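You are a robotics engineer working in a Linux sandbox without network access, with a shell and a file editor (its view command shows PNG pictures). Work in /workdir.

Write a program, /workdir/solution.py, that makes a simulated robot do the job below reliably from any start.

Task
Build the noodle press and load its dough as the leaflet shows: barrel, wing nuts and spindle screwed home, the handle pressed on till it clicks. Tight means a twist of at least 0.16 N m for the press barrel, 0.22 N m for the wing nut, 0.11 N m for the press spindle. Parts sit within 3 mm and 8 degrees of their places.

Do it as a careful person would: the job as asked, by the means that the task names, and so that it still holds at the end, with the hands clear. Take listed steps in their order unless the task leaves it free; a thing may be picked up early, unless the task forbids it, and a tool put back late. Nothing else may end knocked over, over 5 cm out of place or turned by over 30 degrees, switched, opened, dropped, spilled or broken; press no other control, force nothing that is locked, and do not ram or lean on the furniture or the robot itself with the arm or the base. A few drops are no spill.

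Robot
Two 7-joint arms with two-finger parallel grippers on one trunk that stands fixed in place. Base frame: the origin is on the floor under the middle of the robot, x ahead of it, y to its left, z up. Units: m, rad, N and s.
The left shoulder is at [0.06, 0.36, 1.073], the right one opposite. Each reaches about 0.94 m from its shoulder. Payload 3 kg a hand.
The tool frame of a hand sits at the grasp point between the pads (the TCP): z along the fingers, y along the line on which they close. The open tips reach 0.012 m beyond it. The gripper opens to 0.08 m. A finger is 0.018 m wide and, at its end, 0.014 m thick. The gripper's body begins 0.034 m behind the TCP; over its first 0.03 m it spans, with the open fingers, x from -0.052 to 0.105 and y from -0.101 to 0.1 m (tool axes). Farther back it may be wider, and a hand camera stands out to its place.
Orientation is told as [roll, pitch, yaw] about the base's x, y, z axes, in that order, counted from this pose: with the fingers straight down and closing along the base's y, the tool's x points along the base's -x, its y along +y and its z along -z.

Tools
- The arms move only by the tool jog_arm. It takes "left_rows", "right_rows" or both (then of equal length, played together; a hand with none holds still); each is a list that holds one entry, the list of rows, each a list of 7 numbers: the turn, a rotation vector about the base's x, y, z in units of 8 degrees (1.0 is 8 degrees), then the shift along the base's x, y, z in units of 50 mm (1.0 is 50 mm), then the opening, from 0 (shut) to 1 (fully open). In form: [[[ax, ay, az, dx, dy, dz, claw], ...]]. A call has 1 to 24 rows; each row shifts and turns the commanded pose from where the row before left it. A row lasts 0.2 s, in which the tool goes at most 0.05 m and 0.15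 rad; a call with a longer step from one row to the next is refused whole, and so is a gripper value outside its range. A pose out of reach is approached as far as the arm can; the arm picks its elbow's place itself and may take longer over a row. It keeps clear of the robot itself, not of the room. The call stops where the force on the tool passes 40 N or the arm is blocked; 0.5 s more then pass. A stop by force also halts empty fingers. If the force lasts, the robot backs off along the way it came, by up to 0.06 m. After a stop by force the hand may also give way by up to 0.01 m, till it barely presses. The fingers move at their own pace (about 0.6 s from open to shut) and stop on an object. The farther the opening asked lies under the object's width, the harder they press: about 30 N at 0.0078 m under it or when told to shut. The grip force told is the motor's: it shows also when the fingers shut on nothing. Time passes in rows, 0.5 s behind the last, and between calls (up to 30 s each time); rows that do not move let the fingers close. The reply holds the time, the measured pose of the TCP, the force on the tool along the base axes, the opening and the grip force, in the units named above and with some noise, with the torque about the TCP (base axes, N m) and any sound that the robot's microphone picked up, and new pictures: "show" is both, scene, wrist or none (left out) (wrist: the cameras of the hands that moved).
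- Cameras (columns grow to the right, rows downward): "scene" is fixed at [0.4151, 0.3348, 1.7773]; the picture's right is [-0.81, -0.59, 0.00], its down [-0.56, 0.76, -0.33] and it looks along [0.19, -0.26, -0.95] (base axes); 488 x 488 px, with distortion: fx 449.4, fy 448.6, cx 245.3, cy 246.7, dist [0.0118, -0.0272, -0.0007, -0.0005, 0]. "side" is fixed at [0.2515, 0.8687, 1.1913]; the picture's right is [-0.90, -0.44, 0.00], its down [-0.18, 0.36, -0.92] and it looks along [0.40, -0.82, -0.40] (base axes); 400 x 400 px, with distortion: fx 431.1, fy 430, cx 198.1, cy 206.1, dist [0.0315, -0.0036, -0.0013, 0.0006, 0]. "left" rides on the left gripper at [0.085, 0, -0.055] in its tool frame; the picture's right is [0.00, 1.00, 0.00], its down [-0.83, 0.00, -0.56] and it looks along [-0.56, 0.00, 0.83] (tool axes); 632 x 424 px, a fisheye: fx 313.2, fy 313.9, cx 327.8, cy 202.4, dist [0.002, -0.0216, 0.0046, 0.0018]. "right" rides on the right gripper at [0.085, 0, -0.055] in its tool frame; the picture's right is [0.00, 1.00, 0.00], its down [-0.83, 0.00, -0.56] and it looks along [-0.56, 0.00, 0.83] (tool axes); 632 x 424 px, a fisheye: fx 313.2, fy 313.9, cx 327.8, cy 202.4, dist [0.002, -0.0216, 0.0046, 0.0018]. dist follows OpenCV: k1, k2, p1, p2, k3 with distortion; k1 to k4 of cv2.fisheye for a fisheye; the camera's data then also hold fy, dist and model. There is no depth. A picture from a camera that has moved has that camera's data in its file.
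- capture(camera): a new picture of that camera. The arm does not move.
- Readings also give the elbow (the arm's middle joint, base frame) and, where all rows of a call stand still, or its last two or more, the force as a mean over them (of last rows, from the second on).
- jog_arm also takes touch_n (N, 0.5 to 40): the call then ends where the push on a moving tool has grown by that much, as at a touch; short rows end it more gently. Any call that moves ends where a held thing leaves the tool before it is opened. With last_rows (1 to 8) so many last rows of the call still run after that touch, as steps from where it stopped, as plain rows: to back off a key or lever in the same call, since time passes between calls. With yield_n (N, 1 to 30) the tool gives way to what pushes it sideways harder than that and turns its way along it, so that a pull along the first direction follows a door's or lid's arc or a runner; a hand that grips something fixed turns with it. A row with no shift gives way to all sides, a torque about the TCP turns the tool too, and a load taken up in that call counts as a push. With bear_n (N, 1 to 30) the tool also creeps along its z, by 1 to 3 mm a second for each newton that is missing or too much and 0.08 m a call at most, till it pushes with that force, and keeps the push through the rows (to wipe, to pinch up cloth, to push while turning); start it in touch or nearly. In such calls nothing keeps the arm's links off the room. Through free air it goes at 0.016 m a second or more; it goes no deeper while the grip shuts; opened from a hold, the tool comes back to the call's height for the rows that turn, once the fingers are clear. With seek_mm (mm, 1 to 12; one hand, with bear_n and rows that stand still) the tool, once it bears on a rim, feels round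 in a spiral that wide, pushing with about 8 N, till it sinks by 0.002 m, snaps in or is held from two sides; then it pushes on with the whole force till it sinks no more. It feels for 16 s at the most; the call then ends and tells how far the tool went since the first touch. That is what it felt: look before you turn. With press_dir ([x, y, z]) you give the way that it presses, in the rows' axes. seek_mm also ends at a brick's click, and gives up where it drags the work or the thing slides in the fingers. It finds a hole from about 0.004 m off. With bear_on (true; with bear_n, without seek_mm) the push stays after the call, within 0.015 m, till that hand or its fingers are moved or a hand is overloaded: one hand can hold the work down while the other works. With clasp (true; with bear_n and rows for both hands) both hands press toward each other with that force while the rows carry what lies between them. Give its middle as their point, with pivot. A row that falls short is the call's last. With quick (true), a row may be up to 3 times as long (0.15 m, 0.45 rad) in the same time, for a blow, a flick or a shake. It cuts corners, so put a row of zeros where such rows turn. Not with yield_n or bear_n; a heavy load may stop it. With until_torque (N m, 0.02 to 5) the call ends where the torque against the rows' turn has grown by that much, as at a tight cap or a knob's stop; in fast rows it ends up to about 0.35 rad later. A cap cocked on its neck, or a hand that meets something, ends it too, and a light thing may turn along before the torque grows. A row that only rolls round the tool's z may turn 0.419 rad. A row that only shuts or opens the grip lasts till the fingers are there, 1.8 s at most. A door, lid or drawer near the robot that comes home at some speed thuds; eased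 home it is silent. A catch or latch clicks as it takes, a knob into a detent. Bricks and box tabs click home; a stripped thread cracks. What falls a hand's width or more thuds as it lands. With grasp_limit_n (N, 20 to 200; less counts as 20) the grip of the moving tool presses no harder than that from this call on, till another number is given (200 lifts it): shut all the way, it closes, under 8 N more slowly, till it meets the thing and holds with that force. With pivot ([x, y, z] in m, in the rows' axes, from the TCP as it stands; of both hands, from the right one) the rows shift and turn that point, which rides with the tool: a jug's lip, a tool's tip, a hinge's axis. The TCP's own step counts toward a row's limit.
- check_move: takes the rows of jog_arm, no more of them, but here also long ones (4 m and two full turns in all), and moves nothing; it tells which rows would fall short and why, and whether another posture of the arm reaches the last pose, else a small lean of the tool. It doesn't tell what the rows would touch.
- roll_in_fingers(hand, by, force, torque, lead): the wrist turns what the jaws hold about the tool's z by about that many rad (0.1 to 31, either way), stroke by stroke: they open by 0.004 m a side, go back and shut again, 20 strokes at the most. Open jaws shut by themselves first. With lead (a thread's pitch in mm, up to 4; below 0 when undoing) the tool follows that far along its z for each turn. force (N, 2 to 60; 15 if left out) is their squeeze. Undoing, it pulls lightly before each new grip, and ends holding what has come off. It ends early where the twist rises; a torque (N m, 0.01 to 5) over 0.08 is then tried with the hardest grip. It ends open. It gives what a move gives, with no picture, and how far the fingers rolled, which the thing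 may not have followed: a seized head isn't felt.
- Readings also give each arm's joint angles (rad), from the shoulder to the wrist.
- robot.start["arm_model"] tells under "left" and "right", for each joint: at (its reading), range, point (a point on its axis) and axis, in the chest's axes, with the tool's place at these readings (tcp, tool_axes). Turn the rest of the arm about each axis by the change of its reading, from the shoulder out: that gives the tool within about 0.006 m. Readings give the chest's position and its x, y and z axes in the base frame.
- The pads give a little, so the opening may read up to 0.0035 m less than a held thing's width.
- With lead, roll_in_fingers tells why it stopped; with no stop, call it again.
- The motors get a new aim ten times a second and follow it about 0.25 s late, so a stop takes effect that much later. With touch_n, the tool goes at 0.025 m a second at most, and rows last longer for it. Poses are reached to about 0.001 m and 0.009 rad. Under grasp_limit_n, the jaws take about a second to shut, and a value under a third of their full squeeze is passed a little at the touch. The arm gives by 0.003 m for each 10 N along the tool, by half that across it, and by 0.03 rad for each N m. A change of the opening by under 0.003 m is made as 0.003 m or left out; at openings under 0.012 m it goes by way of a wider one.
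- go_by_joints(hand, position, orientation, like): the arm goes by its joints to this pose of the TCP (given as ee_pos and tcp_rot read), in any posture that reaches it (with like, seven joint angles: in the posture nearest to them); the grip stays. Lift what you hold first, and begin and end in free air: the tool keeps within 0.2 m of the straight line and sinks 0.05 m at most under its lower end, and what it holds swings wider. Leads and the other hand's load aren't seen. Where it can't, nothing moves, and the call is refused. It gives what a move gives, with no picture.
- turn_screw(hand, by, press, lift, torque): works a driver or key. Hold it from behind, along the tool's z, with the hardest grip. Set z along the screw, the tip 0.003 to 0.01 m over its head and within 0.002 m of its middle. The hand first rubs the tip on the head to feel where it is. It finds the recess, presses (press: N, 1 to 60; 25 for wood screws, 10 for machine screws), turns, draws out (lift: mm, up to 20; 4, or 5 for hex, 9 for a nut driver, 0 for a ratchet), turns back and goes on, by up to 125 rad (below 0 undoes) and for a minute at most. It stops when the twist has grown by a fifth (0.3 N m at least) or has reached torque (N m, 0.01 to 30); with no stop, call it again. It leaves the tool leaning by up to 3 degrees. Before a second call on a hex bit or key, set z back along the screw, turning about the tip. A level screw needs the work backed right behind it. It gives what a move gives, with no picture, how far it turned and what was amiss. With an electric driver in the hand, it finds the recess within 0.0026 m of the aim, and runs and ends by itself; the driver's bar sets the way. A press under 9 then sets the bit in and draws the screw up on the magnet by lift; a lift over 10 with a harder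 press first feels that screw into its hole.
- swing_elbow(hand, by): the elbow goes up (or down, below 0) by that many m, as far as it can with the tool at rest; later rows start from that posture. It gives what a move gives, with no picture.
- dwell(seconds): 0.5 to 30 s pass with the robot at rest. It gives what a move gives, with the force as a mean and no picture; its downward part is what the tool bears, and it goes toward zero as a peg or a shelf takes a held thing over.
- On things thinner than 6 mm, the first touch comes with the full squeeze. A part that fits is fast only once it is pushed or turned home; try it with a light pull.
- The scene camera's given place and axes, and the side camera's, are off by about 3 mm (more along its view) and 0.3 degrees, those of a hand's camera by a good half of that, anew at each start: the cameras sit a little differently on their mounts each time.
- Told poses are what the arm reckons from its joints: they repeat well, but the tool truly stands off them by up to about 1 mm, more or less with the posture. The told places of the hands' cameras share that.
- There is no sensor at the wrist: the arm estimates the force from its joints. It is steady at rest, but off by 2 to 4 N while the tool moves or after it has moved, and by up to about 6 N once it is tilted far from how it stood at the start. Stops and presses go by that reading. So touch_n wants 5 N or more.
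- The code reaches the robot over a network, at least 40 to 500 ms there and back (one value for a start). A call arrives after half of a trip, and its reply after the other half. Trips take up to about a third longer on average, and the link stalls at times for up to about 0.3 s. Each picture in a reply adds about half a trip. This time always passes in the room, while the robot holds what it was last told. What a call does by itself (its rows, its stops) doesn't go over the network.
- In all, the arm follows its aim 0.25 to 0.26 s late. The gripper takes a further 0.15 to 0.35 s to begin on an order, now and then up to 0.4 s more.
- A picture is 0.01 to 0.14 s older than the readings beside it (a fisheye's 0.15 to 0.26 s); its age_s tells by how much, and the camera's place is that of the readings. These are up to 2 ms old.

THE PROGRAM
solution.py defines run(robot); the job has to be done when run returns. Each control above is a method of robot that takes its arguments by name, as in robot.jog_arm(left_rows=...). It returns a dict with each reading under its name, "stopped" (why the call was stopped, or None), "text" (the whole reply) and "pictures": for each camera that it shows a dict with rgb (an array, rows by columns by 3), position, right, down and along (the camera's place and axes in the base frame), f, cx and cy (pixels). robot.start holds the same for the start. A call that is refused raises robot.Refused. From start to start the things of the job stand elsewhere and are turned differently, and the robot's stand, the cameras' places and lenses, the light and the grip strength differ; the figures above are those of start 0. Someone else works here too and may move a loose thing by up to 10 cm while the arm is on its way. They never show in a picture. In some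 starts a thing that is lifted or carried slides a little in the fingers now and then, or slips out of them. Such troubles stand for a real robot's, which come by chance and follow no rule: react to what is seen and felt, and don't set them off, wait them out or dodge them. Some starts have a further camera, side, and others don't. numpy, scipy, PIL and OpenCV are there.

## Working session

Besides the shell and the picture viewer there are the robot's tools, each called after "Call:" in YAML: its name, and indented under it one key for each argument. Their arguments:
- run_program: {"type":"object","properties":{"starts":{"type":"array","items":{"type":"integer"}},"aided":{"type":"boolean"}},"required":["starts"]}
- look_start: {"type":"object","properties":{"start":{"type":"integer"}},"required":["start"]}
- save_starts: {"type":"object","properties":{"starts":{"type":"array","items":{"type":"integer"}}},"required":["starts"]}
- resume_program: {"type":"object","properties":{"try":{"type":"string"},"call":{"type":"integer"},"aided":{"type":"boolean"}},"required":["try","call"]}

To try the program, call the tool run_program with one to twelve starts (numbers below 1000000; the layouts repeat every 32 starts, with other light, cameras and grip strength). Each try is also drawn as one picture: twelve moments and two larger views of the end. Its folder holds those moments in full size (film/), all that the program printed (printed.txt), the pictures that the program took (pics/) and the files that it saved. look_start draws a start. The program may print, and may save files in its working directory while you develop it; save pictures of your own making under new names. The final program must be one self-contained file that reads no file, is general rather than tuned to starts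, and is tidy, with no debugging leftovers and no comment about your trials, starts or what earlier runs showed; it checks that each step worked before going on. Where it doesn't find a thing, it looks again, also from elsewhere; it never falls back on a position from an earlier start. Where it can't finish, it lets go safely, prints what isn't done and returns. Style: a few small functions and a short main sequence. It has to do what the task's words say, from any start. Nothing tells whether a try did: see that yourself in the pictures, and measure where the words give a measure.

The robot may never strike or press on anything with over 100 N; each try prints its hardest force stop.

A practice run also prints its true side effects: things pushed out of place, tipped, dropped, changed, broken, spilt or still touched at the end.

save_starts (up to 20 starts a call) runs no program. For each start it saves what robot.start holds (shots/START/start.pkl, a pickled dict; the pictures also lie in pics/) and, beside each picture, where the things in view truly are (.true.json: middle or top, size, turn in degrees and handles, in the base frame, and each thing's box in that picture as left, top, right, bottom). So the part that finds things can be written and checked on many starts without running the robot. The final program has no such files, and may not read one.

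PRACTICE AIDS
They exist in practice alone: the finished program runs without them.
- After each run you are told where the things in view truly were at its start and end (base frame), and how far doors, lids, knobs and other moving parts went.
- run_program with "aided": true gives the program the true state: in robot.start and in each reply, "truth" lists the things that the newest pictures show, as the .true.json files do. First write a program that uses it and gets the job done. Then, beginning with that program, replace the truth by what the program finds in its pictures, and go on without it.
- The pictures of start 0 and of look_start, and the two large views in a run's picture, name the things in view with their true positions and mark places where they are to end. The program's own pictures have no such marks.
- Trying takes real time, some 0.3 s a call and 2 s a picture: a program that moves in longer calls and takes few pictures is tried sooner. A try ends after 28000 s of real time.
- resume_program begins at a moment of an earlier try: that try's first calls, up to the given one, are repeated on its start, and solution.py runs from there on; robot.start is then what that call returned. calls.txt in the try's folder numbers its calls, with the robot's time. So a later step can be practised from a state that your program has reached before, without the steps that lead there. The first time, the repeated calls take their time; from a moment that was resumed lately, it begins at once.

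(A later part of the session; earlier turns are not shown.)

```bash
cd /workdir; ls src dev; wc -l src/* dev/*.py
```

```text
dev:
__pycache__
build.py
closeups.py
core.py
exp.py
geo.py
lab.py
m1.py
m2.py
m3.py
main.py
measure.py
parts.py
spy.py
state.pkl
state008.pkl
state010.pkl
state014.pkl
state021.pkl
summ.py
sv.py
tf.py
tfind.py
tfind2.py
tl.py
tplan.py
truth.py
vis.py

src:
1_geometry.py
2_parts.py
3_vision.py
4_arm.py
5_plan.py
6_job.py
   238 src/1_geometry.py
   100 src/2_parts.py
   264 src/3_vision.py
   124 src/4_arm.py
    81 src/5_plan.py
   481 src/6_job.py
     2 dev/build.py
    14 dev/closeups.py
   199 dev/core.py
    73 dev/exp.py
    50 dev/geo.py
    49 dev/lab.py
    22 dev/m1.py
    24 dev/m2.py
    27 dev/m3.py
  1288 dev/main.py
    44 dev/measure.py
     6 dev/parts.py
    65 dev/spy.py
    16 dev/summ.py
     3 dev/sv.py
    35 dev/tf.py
    19 dev/tfind.py
    15 dev/tfind2.py
    10 dev/tl.py
    29 dev/tplan.py
    17 dev/truth.py
    88 dev/vis.py
  3383 total
```

```bash
cd /workdir; cat src/1_geometry.py src/2_*.py
```

```text
"""Builds the noodle press and loads its dough, guided by the two hand cameras.

Each part is modelled as a few simple solids. Their outlines are matched to the pictures to find
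the parts and to measure how they sit in the fingers; the solids also serve to choose free grips.
Poses are 4 x 4 matrices in the base frame, and a part's origin is the middle of its underside.
"""
from collections import namedtuple
from functools import lru_cache
from itertools import product

import cv2
import numpy as np
from numpy.linalg import inv, norm
from scipy.spatial.transform import Rotation

DEG = np.pi / 180
TABLE = 0.74
UP = np.array([0.0, 0.0, 1.0])
FINGERS_DOWN = np.diag([-1.0, 1.0, -1.0])


class Trouble(Exception):
    """The job cannot go on."""


class Retry(Exception):
    """The step at hand has to be begun again."""


class StandMoved(Retry):
    """The stand has to be found again first."""


# ---------------------------------------------------------------- poses

def turn(vector):
    return Rotation.from_rotvec(vector).as_matrix()


def pose(point=(0, 0, 0), axes=np.eye(3)):
    T = np.eye(4)
    T[:3, :3], T[:3, 3] = axes, point
    return T


def nudge(six):
    return pose(six[:3], turn(six[3:]))


def upright(point, yaw=0.0):
    return pose(point, turn(UP * yaw))


def tool(point, yaw=0.0, pitch=0.0, roll=0.0):
    return pose(point, Rotation.from_euler('xyz', [roll, pitch, yaw]).as_matrix() @ FINGERS_DOWN)


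def tool_angles(T):
    """Roll, pitch and yaw as the robot counts them."""
    return Rotation.from_matrix(T[:3, :3] @ FINGERS_DOWN).as_euler('xyz')


def raised(T, height):
    return pose(UP * height) @ T


def no_lower(T, z):
    return raised(T, max(0, z - T[2, 3]))


def apply(T, points):
    return np.asarray(points) @ T[:3, :3].T + T[:3, 3]


def unit(v):
    return v / np.maximum(norm(v, axis=-1, keepdims=True), 1e-12)


def wrap(angle):
    return (angle + np.pi) % (2 * np.pi) - np.pi


def heading(T):
    return np.arctan2(T[1, 0], T[0, 0])


def tilt(T):
    return np.arccos(np.clip(T[2, 2], -1, 1))


def apart(A, B):
    """Level distance between two poses."""
    return norm((A - B)[:2, 3])


def twist(A, B):
    """The rotation vector that turns pose A into pose B."""
    return Rotation.from_matrix(B[:3, :3] @ A[:3, :3].T).as_rotvec()


def cheapest(options, extra):
    """Of (cost, choice) pairs, the one whose cost and extra(choice) together are least."""
    best = np.inf, None
    for cost, choice in sorted(options, key=lambda option: option[0]):
        if cost >= best[0]:
            break
        cost += extra(choice)
        if cost < best[0]:
            best = cost, choice
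    return best


# ---------------------------------------------------------------- solids

def line(a, b, step):
    """Rows of point and direction along a straight edge."""
    a, b = np.array(a, float), np.array(b, float)
    n = max(1, int(norm(b - a) / step))
    return np.c_[a + (b - a) * (np.arange(n)[:, None] + 0.5) / n, np.tile(unit(b - a), (n, 1))]


def slab(start, way, low, high):
    """Where rays enter and leave the space between two bounds."""
    way = np.where(abs(way) < 1e-9, 1e-9, way)
    a, b = (low - start) / way, (high - start) / way
    return np.minimum(a, b), np.maximum(a, b)


def chord(start, way, radius):
    """Where rays enter and leave a circle; in reverse order if they miss it."""
    length = np.maximum((way * way).sum(1), 1e-12)
    middle = -(start * way).sum(1) / length
    half = middle ** 2 - ((start * start).sum(1) - radius ** 2) / length
    half = np.sign(half) * np.sqrt(abs(half))
    return middle - half, middle + half


class Round(namedtuple('Round', 'r z0 z1 bore x edges', defaults=(0, 0, 'tisb'))):
    """An upright cylinder or tube. The edges that show: top, inner, sides, bottom."""

    def hides(self, start, way, margin):
        flat = start[:, :2] - [self.x, 0]
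        a, b = chord(flat, way[:, :2], self.r + margin)
        c, d = slab(start[:, 2], way[:, 2], self.z0 - margin, self.z1 + margin)
        enter, leave = np.maximum(a, c).clip(0), np.minimum(b, d).clip(None, 1)
        hit = (enter < leave) & (self.z1 > self.z0)
        if self.bore:
            a, b = chord(flat, way[:, :2], self.bore - margin)
            hit &= (enter < a) | (leave > b)
        return hit

    def distance(self, points):
        r, z = np.hypot(points[:, 0] - self.x, points[:, 1]), points[:, 2]
        return np.hypot(r - r.clip(self.bore, self.r), z - z.clip(self.z0, self.z1))

    def outline(self, eye, step):
        edges = []
        for key, r, z in (('t', self.r, self.z1), ('i', self.bore, self.z1), ('b', self.r, self.z0)):
            if key in self.edges and r:
                a = np.linspace(0, 2 * np.pi, max(24, int(2 * np.pi * r / step)), endpoint=False)
                cos, sin = np.cos(a), np.sin(a)
                edges.append(np.c_[self.x + r * cos, r * sin, z + 0 * a, -sin, cos, 0 * a])
        away = np.hypot(eye[0] - self.x, eye[1])
        if 's' in self.edges and away > 1.2 * self.r:
            for side in (-1, 1):
                a = np.arctan2(eye[1], eye[0] - self.x) + side * np.arccos(self.r / away)
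                foot = [self.x + self.r * np.cos(a), self.r * np.sin(a)]
                edges.append(line([*foot, self.z0], [*foot, self.z1], step))
        return edges


class Block(namedtuple('Block', 'half_x half_y z0 z1 x y edges', defaults=(0, 0, 'tsb'))):
    """A box. The edges that show: top, sides, bottom."""

    def bounds(self):
        return np.array([[self.x - self.half_x, self.y - self.half_y, self.z0],
                         [self.x + self.half_x, self.y + self.half_y, self.z1]])

    def hides(self, start, way, margin):
        low, high = self.bounds()
        a, b = slab(start, way, low - margin, high + margin)
        return a.max(1).clip(0) < b.min(1).clip(None, 1)

    def distance(self, points):
        return norm(points - points.clip(*self.bounds()), axis=1)

    def outline(self, eye, step):
        corners = [(self.x + i * self.half_x, self.y + j * self.half_y)
                   for i, j in ((1, 1), (-1, 1), (-1, -1), (1, -1))]
        return [line(p, q, step) for a, b in zip(corners, corners[1:] + corners[:1])
                for key, p, q in (('t', (*a, self.z1), (*b, self.z1)), ('b', (*a, self.z0), (*b, self.z0)),
                                  ('s', (*a, self.z0), (*a, self.z1))) if key in self.edges]


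class Rod(namedtuple('Rod', 'r x0 x1 z')):
    """A cylinder that lies along x."""
    SWAP = np.array([[0, 0, -1.0], [0, 1, 0], [1, 0, 0]])

    def stood(self):
        return Round(self.r, self.x0, self.x1, 0, -self.z, 's')

    def hides(self, start, way, margin):
        return self.stood().hides(start @ self.SWAP.T, way @ self.SWAP.T, margin)

    def distance(self, points):
        return self.stood().distance(points @ self.SWAP.T)

    def outline(self, eye, step):
        return [np.c_[edge[:, :3] @ self.SWAP, edge[:, 3:] @ self.SWAP]
                for edge in self.stood().outline(self.SWAP @ eye, step)]


def outline(shape, eye, step):
    return np.vstack([edge for solid in shape for edge in solid.outline(eye, step)])


@lru_cache(maxsize=None)
def skeleton(shape):
    """Points along the edges of a shape."""
    return outline(shape, np.ones(3), 0.004)[:, :3]


def distance(shape, T, points):
    local = apply(inv(T), points)
    return np.min([solid.distance(local) for solid in shape], axis=0)


def gap(shape, T, things):
    """The least room between a shape and any of the things, each a shape with its pose."""
    points = apply(T, skeleton(shape))
    return min([1.0] + [min(distance(other, at, points).min(), distance(shape, T, apply(at, skeleton(other))).min())
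                        for other, at in things if apart(at, T) < 0.25])


def pair(make, offset):
    return [make(-offset), make(offset)]


# ---------------------------------------------------------------- the parts and the hand

POST = 0.06
POST_TOP = 0.1837

# The first solid of each shape has the top face by which the part is recognised.
SHAPES = {
    'stand': (Block(0.0845, 0.0545, 0, 0.0098, edges='tb'), Round(0.0393, 0.0108, 0.0108, edges='t'),
              *pair(lambda x: Round(0.0079, 0.01, 0.0586, x=x), POST),
              *pair(lambda x: Round(0.0038, 0.0586, POST_TOP, x=x, edges='ts'), POST)),
    'cradle': (Block(0.075, 0.034, 0, 0.007), Round(0.0329, 0.007, 0.0186, 0.0295),
               Round(0.019, 0.007, 0.007, edges='t'),
               *pair(lambda x: Round(0.0046, 0.007, 0.007, x=x, edges='t'), POST)),
    'bridge': (Block(0.075, 0.015, 0, 0.0096), Round(0.0127, 0.0096, 0.0177, 0.0078),
               *pair(lambda x: Round(0.0046, 0.0096, 0.0096, x=x, edges='t'), POST)),
    'bowl': (Round(0.0446, 0.004, 0.036, 0.0435, edges='tsb'),),
    'barrel': (Round(0.027, 0.057, 0.0595, 0.0248, edges='ti'), Round(0.028, 0.043, 0.057, 0.0245, edges='s'),
               Round(0.0272, 0, 0.043, 0.0245, edges='sb')),
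    'disc': (Round(0.0261, 0.001, 0.003, edges='t'),),
    'piston': (Round(0.0229, 0, 0.0106), Round(0.008, 0.0106, 0.029)),
    'dough': (Round(0.021, 0.0044, 0.0197),),
    'spindle': (Round(0.0136, 0.048, 0.0613), Round(0.0054, 0, 0.048, edges='sb'),
                Round(0.0038, 0.0613, 0.0758, edges='ts')),
    'handle': (Round(0.0118, 0, 0.0177, 0.0055), Rod(0.0078, 0.0245, 0.056, 0.009),
               Rod(0.0078, -0.056, -0.0245, 0.009)),
    'spacer': (Round(0.0089, 0, 0.09, 0.006),),
    'nut': (Round(0.0081, 0, 0.0108, 0.0041),
            *pair(lambda x: Block(0.0032, 0.0016, 0.008, 0.0196, x, edges='t'), 0.0142)),
}
PLATES = ('cradle', 'bridge')
WINGED = ('nut', 'handle')
LOOSE_FITS = ('bowl', 'disc', 'dough', 'piston', 'spacer')

# Colours as log(red / green) and log(blue / green), and how far they may stray.
TEAL, BRASS, PALE, STEEL = (-0.22, -0.16, 0.13), (0.3, -0.85, 0.3), (0.03, -0.08, 0.12), (0.08, -0.12, 0.2)

# How a part looks: its colour, the score of a good match, and the heights over the table at which to seek it.
Look = namedtuple('Look', 'colour good rests', defaults=((0.004,),))
LOOKS = {
    'stand': Look(TEAL, 1.5, (0,)), 'cradle': Look(TEAL, 1.55, (0.002, 0.012)),
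    'bridge': Look(TEAL, 1.55, (0.002, 0.012)), 'bowl': Look(STEEL, 1.8), 'barrel': Look((0.15, -0.5, 0.35), 1.85),
    'disc': Look(BRASS, 2.15, (0.013, 0.003)), 'piston': Look(BRASS, 1.7), 'dough': Look(PALE, 1.95),
    'spindle': Look(STEEL, 1.75), 'handle': Look(STEEL, 1.85), 'spacer': Look(STEEL, 1.65), 'nut': Look(BRASS, 1.65),
}

# How a part is gripped: the fingertips' height over its underside, its width there, the opening for
# coming and going, and how far beside its middle.
Grip = namedtuple('Grip', 'tip width opening aside', defaults=(0,))
GRIPS = {
    'bowl': Grip(0.016, 0.0032, 0.024, -0.044), 'cradle': Grip(0.0085, 0.065, 0.08),
    'disc': Grip(-0.001, 0.051, 0.066), 'barrel': Grip(0.045, 0.056, 0.068), 'dough': Grip(0.009, 0.039, 0.056),
    'piston': Grip(0.015, 0.0175, 0.03), 'spacer': Grip(0.076, 0.0175, 0.032), 'bridge': Grip(0.011, 0.0245, 0.04),
    'nut': Grip(0.005, 0.016, 0.03), 'spindle': Grip(0.05, 0.0267, 0.04), 'handle': Grip(0.003, 0.0235, 0.038),
}

# A thread: its pitch, the turns till it is home, the twist asked for, a stroke and the opening between strokes.
Thread = namedtuple('Thread', 'pitch turns twist stroke opening')
THREADS = {
    'barrel': Thread(0.0025, 2.0, 0.16, 76 * DEG, 0.066),
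    'nut': Thread(0.00125, 5.8, 0.22, 180 * DEG, 0.046),
    'spindle': Thread(0.00175, 5.9, 0.11, 260 * DEG, 0.038),
}

# The leaflet's steps: the part, its place along the stand, the heights of its underside where it meets
# the press, where the hand has brought it home and where it ends, and the part that it is centred on.
Step = namedtuple('Step', 'name kind x entry stop seat on', defaults=(None,))
STEPS = (
    Step('bowl on its ring', 'bowl', 0, 0.02, 0.012, 0.012),
    Step('cradle over the posts', 'cradle', 0, POST_TOP, 0.06, 0.06),
    Step('disc in the cradle', 'disc', 0, 0.083, 0.08, 0.068, 'cradle'),
    Step('barrel screwed in', 'barrel', 0, 0.08, 0.077, 0.072, 'cradle'),
    Step('first lump of dough', 'dough', 0, 0.132, 0.125, 0.072, 'barrel'),
    Step('second lump of dough', 'dough', 0, 0.132, 0.125, 0.096, 'barrel'),
    Step('piston on the dough', 'piston', 0, 0.132, 0.121, 0.12, 'barrel'),
    Step('first spacer', 'spacer', -POST, POST_TOP, 0.068, 0.068),
    Step('second spacer', 'spacer', POST, POST_TOP, 0.068, 0.068),
    Step('bridge over the posts', 'bridge', 0, POST_TOP, 0.158, 0.158),
    Step('first wing nut screwed on', 'nut', -POST, POST_TOP, 0.175, 0.168),
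    Step('second wing nut screwed on', 'nut', POST, POST_TOP, 0.175, 0.168),
    Step('spindle screwed in', 'spindle', 0, 0.176, 0.16, 0.15, 'bridge'),
    Step('handle pressed on', 'handle', 0, 0.226, 0.213, 0.212, 'spindle'),
)

# The hand in the tool frame: body, side box, camera with its stalk, and wrist.
PALM = (Block(0.022, 0.102, -0.105, -0.034),)
BODY = (Block(0.027, 0.102, -0.105, -0.034), Block(0.012, 0.016, -0.078, -0.04, -0.04),
        Block(0.019, 0.013, -0.08, -0.045, 0.091), Block(0.025, 0.006, -0.11, -0.068, 0.05), Round(0.046, -0.2, -0.105))


def fingers(opening):
    return (*pair(lambda y: Block(0.0095, 0.0075, -0.012, 0.012, 0, y), opening / 2 + 0.007),
            *pair(lambda y: Block(0.0105, 0.013, -0.034, -0.008, 0, y), opening / 2 + 0.013))


class Part:
    def __init__(self, kind, T):
        self.kind, self.shape, self.pose = kind, SHAPES[kind], T
        self.mounted = kind == 'stand'
```

```bash
cd /workdir; cat src/3_*.py src/4_*.py src/5_*.py
```

```text
# ---------------------------------------------------------------- seeing

class View:
    """A picture from a hand's fisheye camera."""

    def __init__(self, picture, hand, mount):
        self.picture, self.hand = picture, hand
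        u, _, vt = np.linalg.svd(np.array([picture['right'], picture['down'], picture['along']]).T)
        self.told = pose(picture['position'], u @ vt)
        self.image = cv2.GaussianBlur(picture['rgb'].astype(np.float32), (0, 0), 0.6)
        self.remount(mount)

    def remount(self, error):
        self.pose = self.told @ nudge(error)
        self.eye = self.pose[:3, 3]

    def project(self, points):
        lens, q = self.picture, (points - self.eye) @ self.pose[:3, :3]
        r = np.maximum(np.hypot(q[..., 0], q[..., 1]), 1e-12)
        angle = np.arctan2(r, q[..., 2])
        scale = angle * np.polyval([*lens['dist'][::-1], 1], angle ** 2) / r
        return q[..., :2] * scale[..., None] * [lens['f'], lens['fy']] + [lens['cx'] - 0.5, lens['cy'] - 0.5]

    def sample(self, pixels):
        return cv2.remap(self.image, pixels.astype(np.float32), None, cv2.INTER_CUBIC,
                         borderMode=cv2.BORDER_REPLICATE)

    def sees(self, points, things=()):
        """Which points lie in the picture, hidden neither by the hand nor by the things."""
        pixels, size = self.project(points), np.array(self.image.shape[1::-1])
        seen = ((pixels > 5) & (pixels < size - 6)).all(1) & (norm(pixels - size / 2, axis=1) < 310)
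        for (shape, T), margin in [(self.hand, 0.001)] + [(thing, -0.0002) for thing in things]:
            start = apply(inv(T), points)
            way = apply(inv(T), self.eye) - start
            for solid in shape:
                seen &= ~solid.hides(start, way, margin)
        return seen

    def outline(self, shape, T, others):
        edges = outline(shape, apply(inv(T), self.eye), max(0.0012, norm(T[:3, 3] - self.eye) / 110))
        return edges[self.sees(apply(T, edges[:, :3]), [(shape, T), *others])]

    def match(self, edges, T, reach):
        """For each outline point: the nearest edge in the picture, its normal and its weight."""
        points = apply(T, edges[:, :3])
        pixels = self.project(points)
        along = unit(self.project(points + edges[:, 3:] @ T[:3, :3].T * 1e-4) - pixels)
        normal = along[:, ::-1] * [1, -1]
        steps = np.arange(-2 * np.ceil(2.5 * reach + 1), 2 * np.ceil(2.5 * reach + 1) + 1) / 2
        across = pixels[:, None] + normal[:, None] * steps[:, None]
        profile = sum(self.sample(across + along[:, None] * k) for k in (-1, 0, 1)) / 3
        slope = norm(profile[:, 2:] - profile[:, :-2], axis=2)
        before, peak, after, steps = slope[:, :-2], slope[:, 1:-1], slope[:, 2:], steps[2:-2]
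        peak = np.where((peak >= after) & (peak > before), peak, 0)
        best = np.arange(len(edges)), (peak / (peak + 10) * np.exp(-0.5 * (steps / reach) ** 2)).argmax(1)
        bend = np.minimum((before - 2 * peak + after)[best], -1e-6)
        offset = steps[best[1]] + 0.25 * (before - after)[best] / bend * (peak[best] > 0)
        return pixels + normal * offset[:, None], normal, np.clip((peak[best] - 2.5) / 12, 0, 1)


def adjust(shape, views, place, slack, others=(), start=3):
    """Finds the numbers x, each within about its slack, for which the shape at place(x) fits the
    views best. Returns them with the share of the outline that lies on edges."""
    slack = np.asarray(slack, float)
    x, free = np.zeros(len(slack)), np.flatnonzero(slack)
    prior = 1 / slack[free] ** 2
    for reach in [r for r in (12, 8, 6, 4, 3, 2, 1.5, 1, 1) if r <= start]:
        T = place(x)
        shown = [(view, view.outline(shape, T, others)) for view in views]
        shown = [(view, edges, *view.match(edges, T, reach)) for view, edges in shown if len(edges) > 8]
        if not shown:
            return x, 0.0

        def misses(trial):
            at = place(trial)
            return np.concatenate([((view.project(apply(at, edges[:, :3])) - found) * normal).sum(1)
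                                   for view, edges, found, normal, _ in shown])

        weight, miss = np.concatenate([each[-1] for each in shown]), misses(x)
        slope = np.array([(misses(x + 1e-6 * np.eye(len(x))[i]) - miss) / 1e-6 for i in free]).T
        change = np.zeros(len(free))
        for _ in range(5):
            trust = weight / (1 + ((miss + slope @ change) / (0.5 * reach)) ** 2)
            change = -np.linalg.solve(slope.T @ (slope * trust[:, None]) + np.diag(prior),
                                      slope.T @ (trust * miss) + prior * x[free])
        x[free] += change
    place(x)
    return x, float(np.mean(np.minimum(1, 2 * weight) * np.exp(-0.5 * ((miss + slope @ change) / 0.6) ** 2)))


def fit(shape, T, views, slack, others=(), start=3, about=None):
    """Refines a pose; slack is along and about the axes of the frame `about`, or the part's own."""
    frame = T if about is None else about
    back = inv(frame) @ T
    x, score = adjust(shape, views, lambda trial: frame @ nudge(trial) @ back, slack, others, start)
    return frame @ nudge(x) @ back, score


def best_of(fits):
    return max(fits, key=lambda each: each[1])


def search(shape, T, views, slack, others=(), start=4, about=None):
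    """Like fit, but begins anew a slack's width to each side as long as the match is poor."""
    best = fit(shape, T, views, slack, others, start, about)
    for six in [share * row for size in (1, 0.5) for row in np.diag(slack) if row.any() for share in (size, -size)]:
        if best[1] > 0.55:
            break
        frame = best[0] if about is None else about
        best = best_of([best, fit(shape, frame @ nudge(six) @ inv(frame) @ best[0], views, slack, others, start, about)])
    return best


def likeness(image, colour):
    logs = np.log(image.clip(0) + 6)
    red, blue, spread = colour
    off = (logs[..., 0] - logs[..., 1] - red) ** 2 + (logs[..., 2] - logs[..., 1] - blue) ** 2
    return np.exp(-0.5 * off / spread ** 2)


class Plan:
    """The workplace as seen from above, on a grid whose rows run along x."""
    CELL, COARSE = 0.0015, 8

    def __init__(self, views, behind=(0.1, 0.48), ahead=(0.42, 0.48)):
        self.views = views
        eyes = np.array([view.eye[:2] for view in views])
        self.corner = eyes.min(0) - behind
        self.count = ((eyes.max(0) + ahead - self.corner) / self.CELL // self.COARSE).astype(int)

    def point(self, cell):
        return self.corner + np.asarray(cell) * self.CELL

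    def layers(self, z):
        """Each view laid on the level plane at z, with how well it sees each cell."""
        nodes = self.point(np.indices(self.count).transpose(1, 2, 0) * self.COARSE + (self.COARSE - 1) / 2)
        nodes = np.dstack([nodes, np.full(self.count, z)])
        size = tuple(self.count[::-1] * self.COARSE)
        for view in self.views:
            weight = view.sees(nodes.reshape(-1, 3)).reshape(self.count) * unit(view.eye - nodes)[..., 2] ** 6
            yield view.sample(cv2.resize(view.project(nodes), size)), cv2.resize(weight, size)

    def features(self, z, colour):
        """Edge direction as a doubled angle (two channels) and likeness to the colour."""
        total, weights = 0, 0.03
        for image, weight in self.layers(z):
            gx, gy = cv2.Sobel(image, -1, 0, 1), cv2.Sobel(image, -1, 1, 0)
            edge = np.dstack([np.einsum('ijk,ijk->ij', gx - gy, gx + gy), np.einsum('ijk,ijk->ij', gx, 2 * gy)])
            edge /= np.hypot(edge[..., :1], edge[..., 1:]) + 60 ** 2
            total = total + np.dstack([edge, likeness(image, colour)]) * weight[..., None]
            weights = weights + weight[..., None]
        return cv2.GaussianBlur((total / weights).astype(np.float32), (0, 0), 0.8)

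    def stencil(self, shape, yaw):
        """The features that the shape's face would show."""
        face, T = shape[0], upright((0, 0, 0), yaw)
        edges = outline(shape, UP, self.CELL / 2)
        edges = edges[(abs(edges[:, 2] - face.z1) < 0.0011) & (edges[:, 5] == 0)]
        half = int(norm(edges[:, :2], axis=1).max() / self.CELL) + 2
        cells = np.round(apply(T, edges[:, :3])[:, :2] / self.CELL).astype(int) + half
        doubled = 2 * (np.arctan2(edges[:, 4], edges[:, 3]) + yaw + np.pi / 2)
        stencil = np.zeros((2 * half + 1, 2 * half + 1, 3), np.float32)
        np.add.at(stencil, tuple(cells.T), np.c_[np.cos(doubled), np.sin(doubled), 0 * doubled] / len(edges))
        grid = (np.indices(stencil.shape[:2]).reshape(2, -1).T - half) * self.CELL
        inside = distance([face], T, np.c_[grid, np.full(len(grid), face.z1)]) < 0.0004
        stencil[..., 2] = 0.5 * inside.reshape(stencil.shape[:2]) / inside.sum()
        return stencil

    def guesses(self, kind, count):
        """The poses at which the plan looks most like the part."""
        shape, peaks = SHAPES[kind], []
        yaws = np.arange(0, np.pi, 7.5 * DEG) if isinstance(shape[0], Block) else [0]
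        for rest in LOOKS[kind].rests:
            features = self.features(TABLE + rest + shape[0].z1, LOOKS[kind].colour)
            for yaw in yaws:
                stencil = self.stencil(shape, yaw)
                scores = cv2.matchTemplate(features, stencil, cv2.TM_CCORR)
                for _ in range(count):
                    _, score, _, (column, row) = cv2.minMaxLoc(scores)
                    point = self.point(np.array([row, column]) + len(stencil) // 2)
                    peaks.append((score, upright((*point, TABLE + rest), yaw)))
                    cv2.circle(scores, (column, row), 14, 0, -1)
        best = []
        for score, T in sorted(peaks, key=lambda peak: -peak[0]):
            if len(best) < count and all(apart(T, other) > 0.02 for _, other in best):
                best.append((score, T))
        return best


class Table:
    """Tells where the table top is bare."""

    def __init__(self, views, stand):
        self.plan = Plan(views)
        around = apply(stand, outline([Block(0.105, 0.075, 0, 0, edges='t')], UP, 0.004)[:, :3])
        colours = np.vstack([view.sample(view.project(around)[None])[0][view.sees(around)] for view in views])
        red, green, blue = np.log(np.median(colours, axis=0) + 6)
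        bare = self.plan.features(TABLE, (red - green, blue - green, 0.11))[..., 2] > 0.45
        bare = cv2.morphologyEx(bare.astype(np.uint8), cv2.MORPH_CLOSE, np.ones((3, 3)))
        self.bare = np.pad(bare[1:-1, 1:-1], 1)

    def cells(self, points):
        return np.round((points[:, :2] - self.plan.corner) / Plan.CELL).astype(int).clip(0, np.array(self.bare.shape) - 1)

    def room(self, lifted=()):
        """A function for the distance from points to anything but bare table, once the parts are lifted."""
        bare = self.bare.copy()
        for part in lifted:
            hull = cv2.convexHull(self.cells(apply(part.pose, skeleton(part.shape[:1])))[:, ::-1].astype(np.int32))
            cv2.fillConvexPoly(bare, hull, 1)
            cv2.polylines(bare, [hull], True, 1, 13)
        rooms = cv2.distanceTransform(bare, cv2.DIST_L2, 3) * Plan.CELL
        return lambda points: rooms[tuple(self.cells(points).T)].min()


def refine(kind, T, views, others=(), method=fit):
    """Fits a loose part to the views. Plates may lie aslant on a tray's rim; the rest keep their level."""
    aslant = (0.004, 0.12, 0.08) if kind in PLATES else (0, 0, 0)
    yaw = 0.1 if kind in ('stand', *PLATES, *WINGED) else 0
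    return method(SHAPES[kind], T, views, (0.005, 0.005, *aslant, yaw), others, 4)


def refine_level(kind, T, views, others):
    """Fits a loose part on whichever level suits the views best: table, tray or rest."""
    tries = []
    for rest in (0, 0.004, 0.013):
        sight = T[:3, 3] - views[0].eye
        tries.append(refine(kind, pose(sight * (TABLE + rest - T[2, 3]) / sight[2]) @ T, views, others))
    return max(tries, key=lambda each: each[1] + 0.05 * (abs(each[0][2, 3] - T[2, 3]) < 0.001))


def refine_turned(kind, T, views, others=()):
    """Fits a loose part, also trying the turns that its top face does not tell."""
    if kind in PLATES:
        turns = [(roll, 0, 0) for roll in (0, -0.4, 0.4)]
    else:
        turns = [UP * yaw for yaw in (np.arange(-4, 5) * 20 * DEG if kind in WINGED else [0])]
    return best_of(refine(kind, T @ pose(axes=turn(each)), views, others) for each in turns)


def sightings(kind, plan, known):
    """Where parts of this kind may be, away from the known things, each with a score near 1 if it is good."""
    for look, guess in plan.guesses(kind, 5):
        if look > 0.41 * LOOKS[kind].good and all(apart(guess, T) > 0.025 for _, T in known):
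            views = sorted(plan.views, key=lambda view: apart(view.pose, guess))[:2]
            T, score = refine_turned(kind, guess, views)
            if apart(T, guess) < 0.02:
                yield (look + score) / LOOKS[kind].good, kind, T


def recognise(kinds, plans, known):
    """Finds parts of these kinds, the best matches first, no two in one place."""
    missing, found = list(kinds), []
    seen = [each for kind in sorted(set(kinds)) for plan in plans for each in sightings(kind, plan, known)]
    for score, kind, T in sorted(seen, key=lambda each: -each[0]):
        taken = known + [(part.shape, part.pose) for part in found]
        centre = apply(T, [[0, 0, 0.005]])
        if score > 0.75 and kind in missing and all(
                apart(T, at) > 0.025 and distance(shape, at, centre)[0] > 0.005 for shape, at in taken):
            missing.remove(kind)
            found.append(Part(kind, T))
    return found


# ---------------------------------------------------------------- moving

class Arm:
    """One arm. It is kept in an upright plane through its shoulder, the elbow up."""
    UPPER, LOWER, REACH = 0.3266, 0.3928, 0.713

    def __init__(self, robot, name):
        self.robot, self.name, self.side = robot, name, 1 if name == 'left' else -1
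        self.shoulder = np.array([0.06, 0.36 * self.side, 1.073])
        self.home = tool((0.42, 0.04 + 0.37 * self.side, 1.05))
        self.reply, self.opening, self.mount = robot.start, 0.08, np.zeros(6)
        self.part, self.hold, self.clicked = None, None, False

    def read(self, key):
        return np.array(self.reply[f'{self.name}_{key}'])

    @property
    def now(self):
        return tool(self.read('ee_pos'), *self.read('tcp_rot')[::-1])

    @property
    def yaw(self):
        return tool_angles(self.now)[2]

    @property
    def width(self):
        return float(self.read('gripper_width'))

    def wrist(self, T):
        """The wrist's bearing from the shoulder, how far out it is and how far up."""
        axis = T[:3, 2]
        point = T[:3, 3] - 0.207 * axis - self.shoulder
        out = point * [1, 1, 0]
        point -= 0.088 * unit(out - (out @ axis) * axis)
        return np.arctan2(point[1], point[0]), np.hypot(*point[:2]), point[2]

    def stretch(self, T):
        return np.hypot(*self.wrist(T)[1:])

    def roll(self, T):
        """The last joint's angle, which is 0 with the camera toward the shoulder."""
        return wrap(self.side * (tool_angles(T)[2] - self.wrist(T)[0]) + 0.785) - 0.785

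    def strain(self, T):
        """0 for an easy pose, more toward the arm's limits, infinite beyond them."""
        if T[2, 2] > -np.cos(37 * DEG) or self.stretch(T) > self.REACH or not -3.45 < self.roll(T) < 1.85:
            return np.inf
        return 25 * max(0, self.stretch(T) - 0.695) + 0.1 * abs(self.roll(T) + 0.2)

    def posture(self, T):
        bearing, out, up = self.wrist(T)
        a, b, d = self.UPPER, self.LOWER, np.hypot(out, up)
        shoulder = np.arctan2(out, up) - np.arccos(min(1, (a * a + d * d - b * b) / (2 * a * d))) - 0.2554
        elbow = np.arctan2(out, up) + np.arccos(min(1, (b * b + d * d - a * a) / (2 * b * d))) + 0.2116 - shoulder
        return [-self.side * bearing, shoulder, 0, elbow, 0, np.pi - shoulder - elbow, self.roll(T)]

    def drawn_in(self, T):
        """The pose, brought toward the shoulder as far as it takes to reach it."""
        inward = pose(0.003 * unit((self.shoulder - T[:3, 3]) * [1, 1, 0]))
        while self.stretch(T) > 0.708:
            T = inward @ T
        return T

    def rows(self, shift=(0, 0, 0), spin=(0, 0, 0), count=1):
        row = [*np.divide(spin, 8 * DEG * count), *np.divide(shift, 0.05 * count), self.opening / 0.08]
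        return [[float(value) for value in row]] * count

    def jog(self, rows, **options):
        """Plays the rows; tells whether they ran to their end."""
        for first in range(0, len(rows), 24):
            self.reply = self.robot.jog_arm(**{f'{self.name}_rows': [rows[first:first + 24]]}, **options)
            self.clicked |= any(sound in str(self.reply.get('heard')) for sound in ('snap', 'click'))
            if self.reply['stopped']:
                return False
        return True

    def path(self, *legs):
        """Rows through the legs, each a pose and the step by which to go there."""
        rows, at = [], self.now
        for goal, step in legs:
            shift, spin = (goal - at)[:3, 3], twist(at, goal)
            rows += self.rows(shift, spin, int(max(norm(shift) / step, norm(spin) / 0.12)) + 1)
            at = goal
        return rows

    def move(self, *legs, rest=2):
        return self.jog(self.path(*legs) + self.rows() * rest)

    def feel(self, *legs):
        """Moves and stops at a touch; tells whether the way was free."""
        return self.jog(self.path(*legs), touch_n=6)

    def grip(self, opening, rows=2):
        self.opening = opening
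        self.jog(self.rows() * rows)

    def settle(self, goal, point=(0, 0, 0), within=0.0004):
        """Brings a point of the tool frame exactly to where the goal has it."""
        for gain in (1, 0.8, 0.8, 0.8):
            now = self.now
            miss, spin = apply(goal, point) - apply(now, point), twist(now, goal)
            if norm(miss * [1, 1, 0.25]) < within and norm(spin) < 18 * within:
                break
            axes = turn(gain * spin) @ now[:3, :3]
            self.move((pose(apply(now, point) + gain * miss - axes @ point, axes), 0.008), rest=1)

    def travel(self, goal):
        """Goes by the joints, through free air."""
        self.reply = self.robot.go_by_joints(
            hand=self.name, position=goal[:3, 3].tolist(), orientation=tool_angles(goal).tolist(),
            like=[float(angle) for angle in self.posture(goal)])

    def look(self):
        picture = self.robot.capture(camera=self.name)['pictures'][self.name]
        return View(picture, (fingers(self.width) + PALM, self.now), self.mount)

    def holds(self, force=0.3):
        """Whether the fingers are on the part; a faint grip is read a second time."""
        if self.read('grip_force') < force:
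            self.grip(self.opening)
        width = GRIPS[self.part.kind].width
        return abs(self.width - width) < min(0.012, 0.7 * width) and self.read('grip_force') >= force


# ---------------------------------------------------------------- choosing grips and places

def awkwardness(arm, T, part, at, things):
    """How hard it is for the arm to hold the part, lying at `at`, from the tool pose T."""
    strain = arm.strain(T)
    if strain == np.inf:
        return strain
    jaws = fingers(GRIPS[part.kind].opening)
    room = min(gap(jaws, T, things) + 0.003, gap(BODY, T, things + [(part.shape, at)]),
               apply(T, skeleton(BODY))[:, 2].min() - TABLE - 0.013,
               apply(T, skeleton(jaws))[:, 2].min() - TABLE + 0.004)
    return np.inf if room < 0.002 else strain + 60 * max(0, 0.014 - room)


def grips(part):
    """The ways to grip a part, as costs with tool poses in the part's frame."""
    grip = GRIPS[part.kind]
    most = 60 if part.kind in PLATES else 30
    for yaw, pitch in product(np.arange(0, 360, 5) * DEG, np.arange(-most, most + 1, 10) * DEG):
        skew = abs(np.sin(yaw)) * (part.kind in WINGED)
        if skew > 0.3:
            continue
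        corner = turn([0, pitch, 0]) @ [0.0095 * np.sign(pitch), 0, -0.012]
        back = -corner[0] * (abs(pitch) > 35 * DEG)
        T = upright((0, 0, 0), yaw) @ tool((back, grip.aside, grip.tip - corner[2]), 0, pitch)
        yield 2.5 * abs(pitch) + 0.5 * (pitch != 0) + 1.5 * skew, T


def stroke_start(arm, kind, seat):
    """The tool's yaw at which each stroke of a screwed part begins."""
    middle = arm.wrist(tool(seat[:3, 3]))[0] - 0.5 * arm.side
    if kind == 'barrel':
        middle = min(heading(seat), heading(seat) + np.pi, key=lambda yaw: abs(wrap(yaw - middle + 0.3 * arm.side)))
    return middle + THREADS[kind].stroke / 2


def choose_seat(arm, part, hold, seat, things):
    """The cost and the pose of the part, turned on its seat as suits the hand that holds it."""
    if part.kind in THREADS:
        yaws = [stroke_start(arm, part.kind, seat) - tool_angles(seat @ inv(hold))[2]]
    else:
        yaws = np.arange(0, 2 * np.pi, np.pi if part.kind in (*PLATES, 'handle') else 5 * DEG)
    seats = [seat @ upright((0, 0, 0), yaw) for yaw in yaws]
    return cheapest([(arm.strain(at @ inv(hold)), at) for at in seats],
                    lambda at: awkwardness(arm, at @ inv(hold), part, at, things))


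def choose_grip(arm, part, things, seat=None):
    """The best tool pose in the part's frame; for a plate, if it can be, one that also serves on the seat."""
    def extra(grip):
        cost = awkwardness(arm, part.pose @ grip, part, part.pose, things)
        if cost < np.inf and seat is not None and part.kind in PLATES:
            cost += min(5, choose_seat(arm, part, inv(grip), seat, things)[0])
        return cost

    now = inv(part.pose) @ arm.now
    return cheapest([(cost + arm.strain(part.pose @ grip) + 0.02 * norm(now[:3, :3] - grip[:3, :3]), grip)
                     for cost, grip in grips(part)], extra)[1]


def choose_spot(arm, room, stand, things):
    """Where to lay the held part on the bare table: the tool's pose for it and the part's, once it lies."""
    part, points = arm.part, skeleton(arm.part.shape)
    options = []
    for x, y, yaw in product(np.arange(0.35, 0.8, 0.025), np.arange(-0.1, 0.6, 0.025), np.arange(0, 2 * np.pi, 30 * DEG)):
        flat = upright((x, y * arm.side, TABLE), yaw)
        if apart(flat, stand) > 0.2 and arm.stretch(tool(flat[:3, 3])) < 0.68 and room(apply(flat, points[::4])) > 0.015:
            options += [(2 * apart(flat, arm.now) + 3 * abs(lean), (flat, lean)) for lean in np.arange(-2, 3) * 15 * DEG]

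    def leaned(flat, lean):
        at = flat @ pose(axes=turn(lean * arm.hold[1, :3]))
        return raised(at, TABLE - apply(at, points)[:, 2].min())

    def extra(choice):
        at = leaned(*choice)
        return np.inf if gap(part.shape, at, things) < 0.02 else awkwardness(arm, at @ inv(arm.hold), part, at, things)

    choice = cheapest(options, extra)[1]
    return choice and (leaned(*choice) @ inv(arm.hold), choice[0])
```

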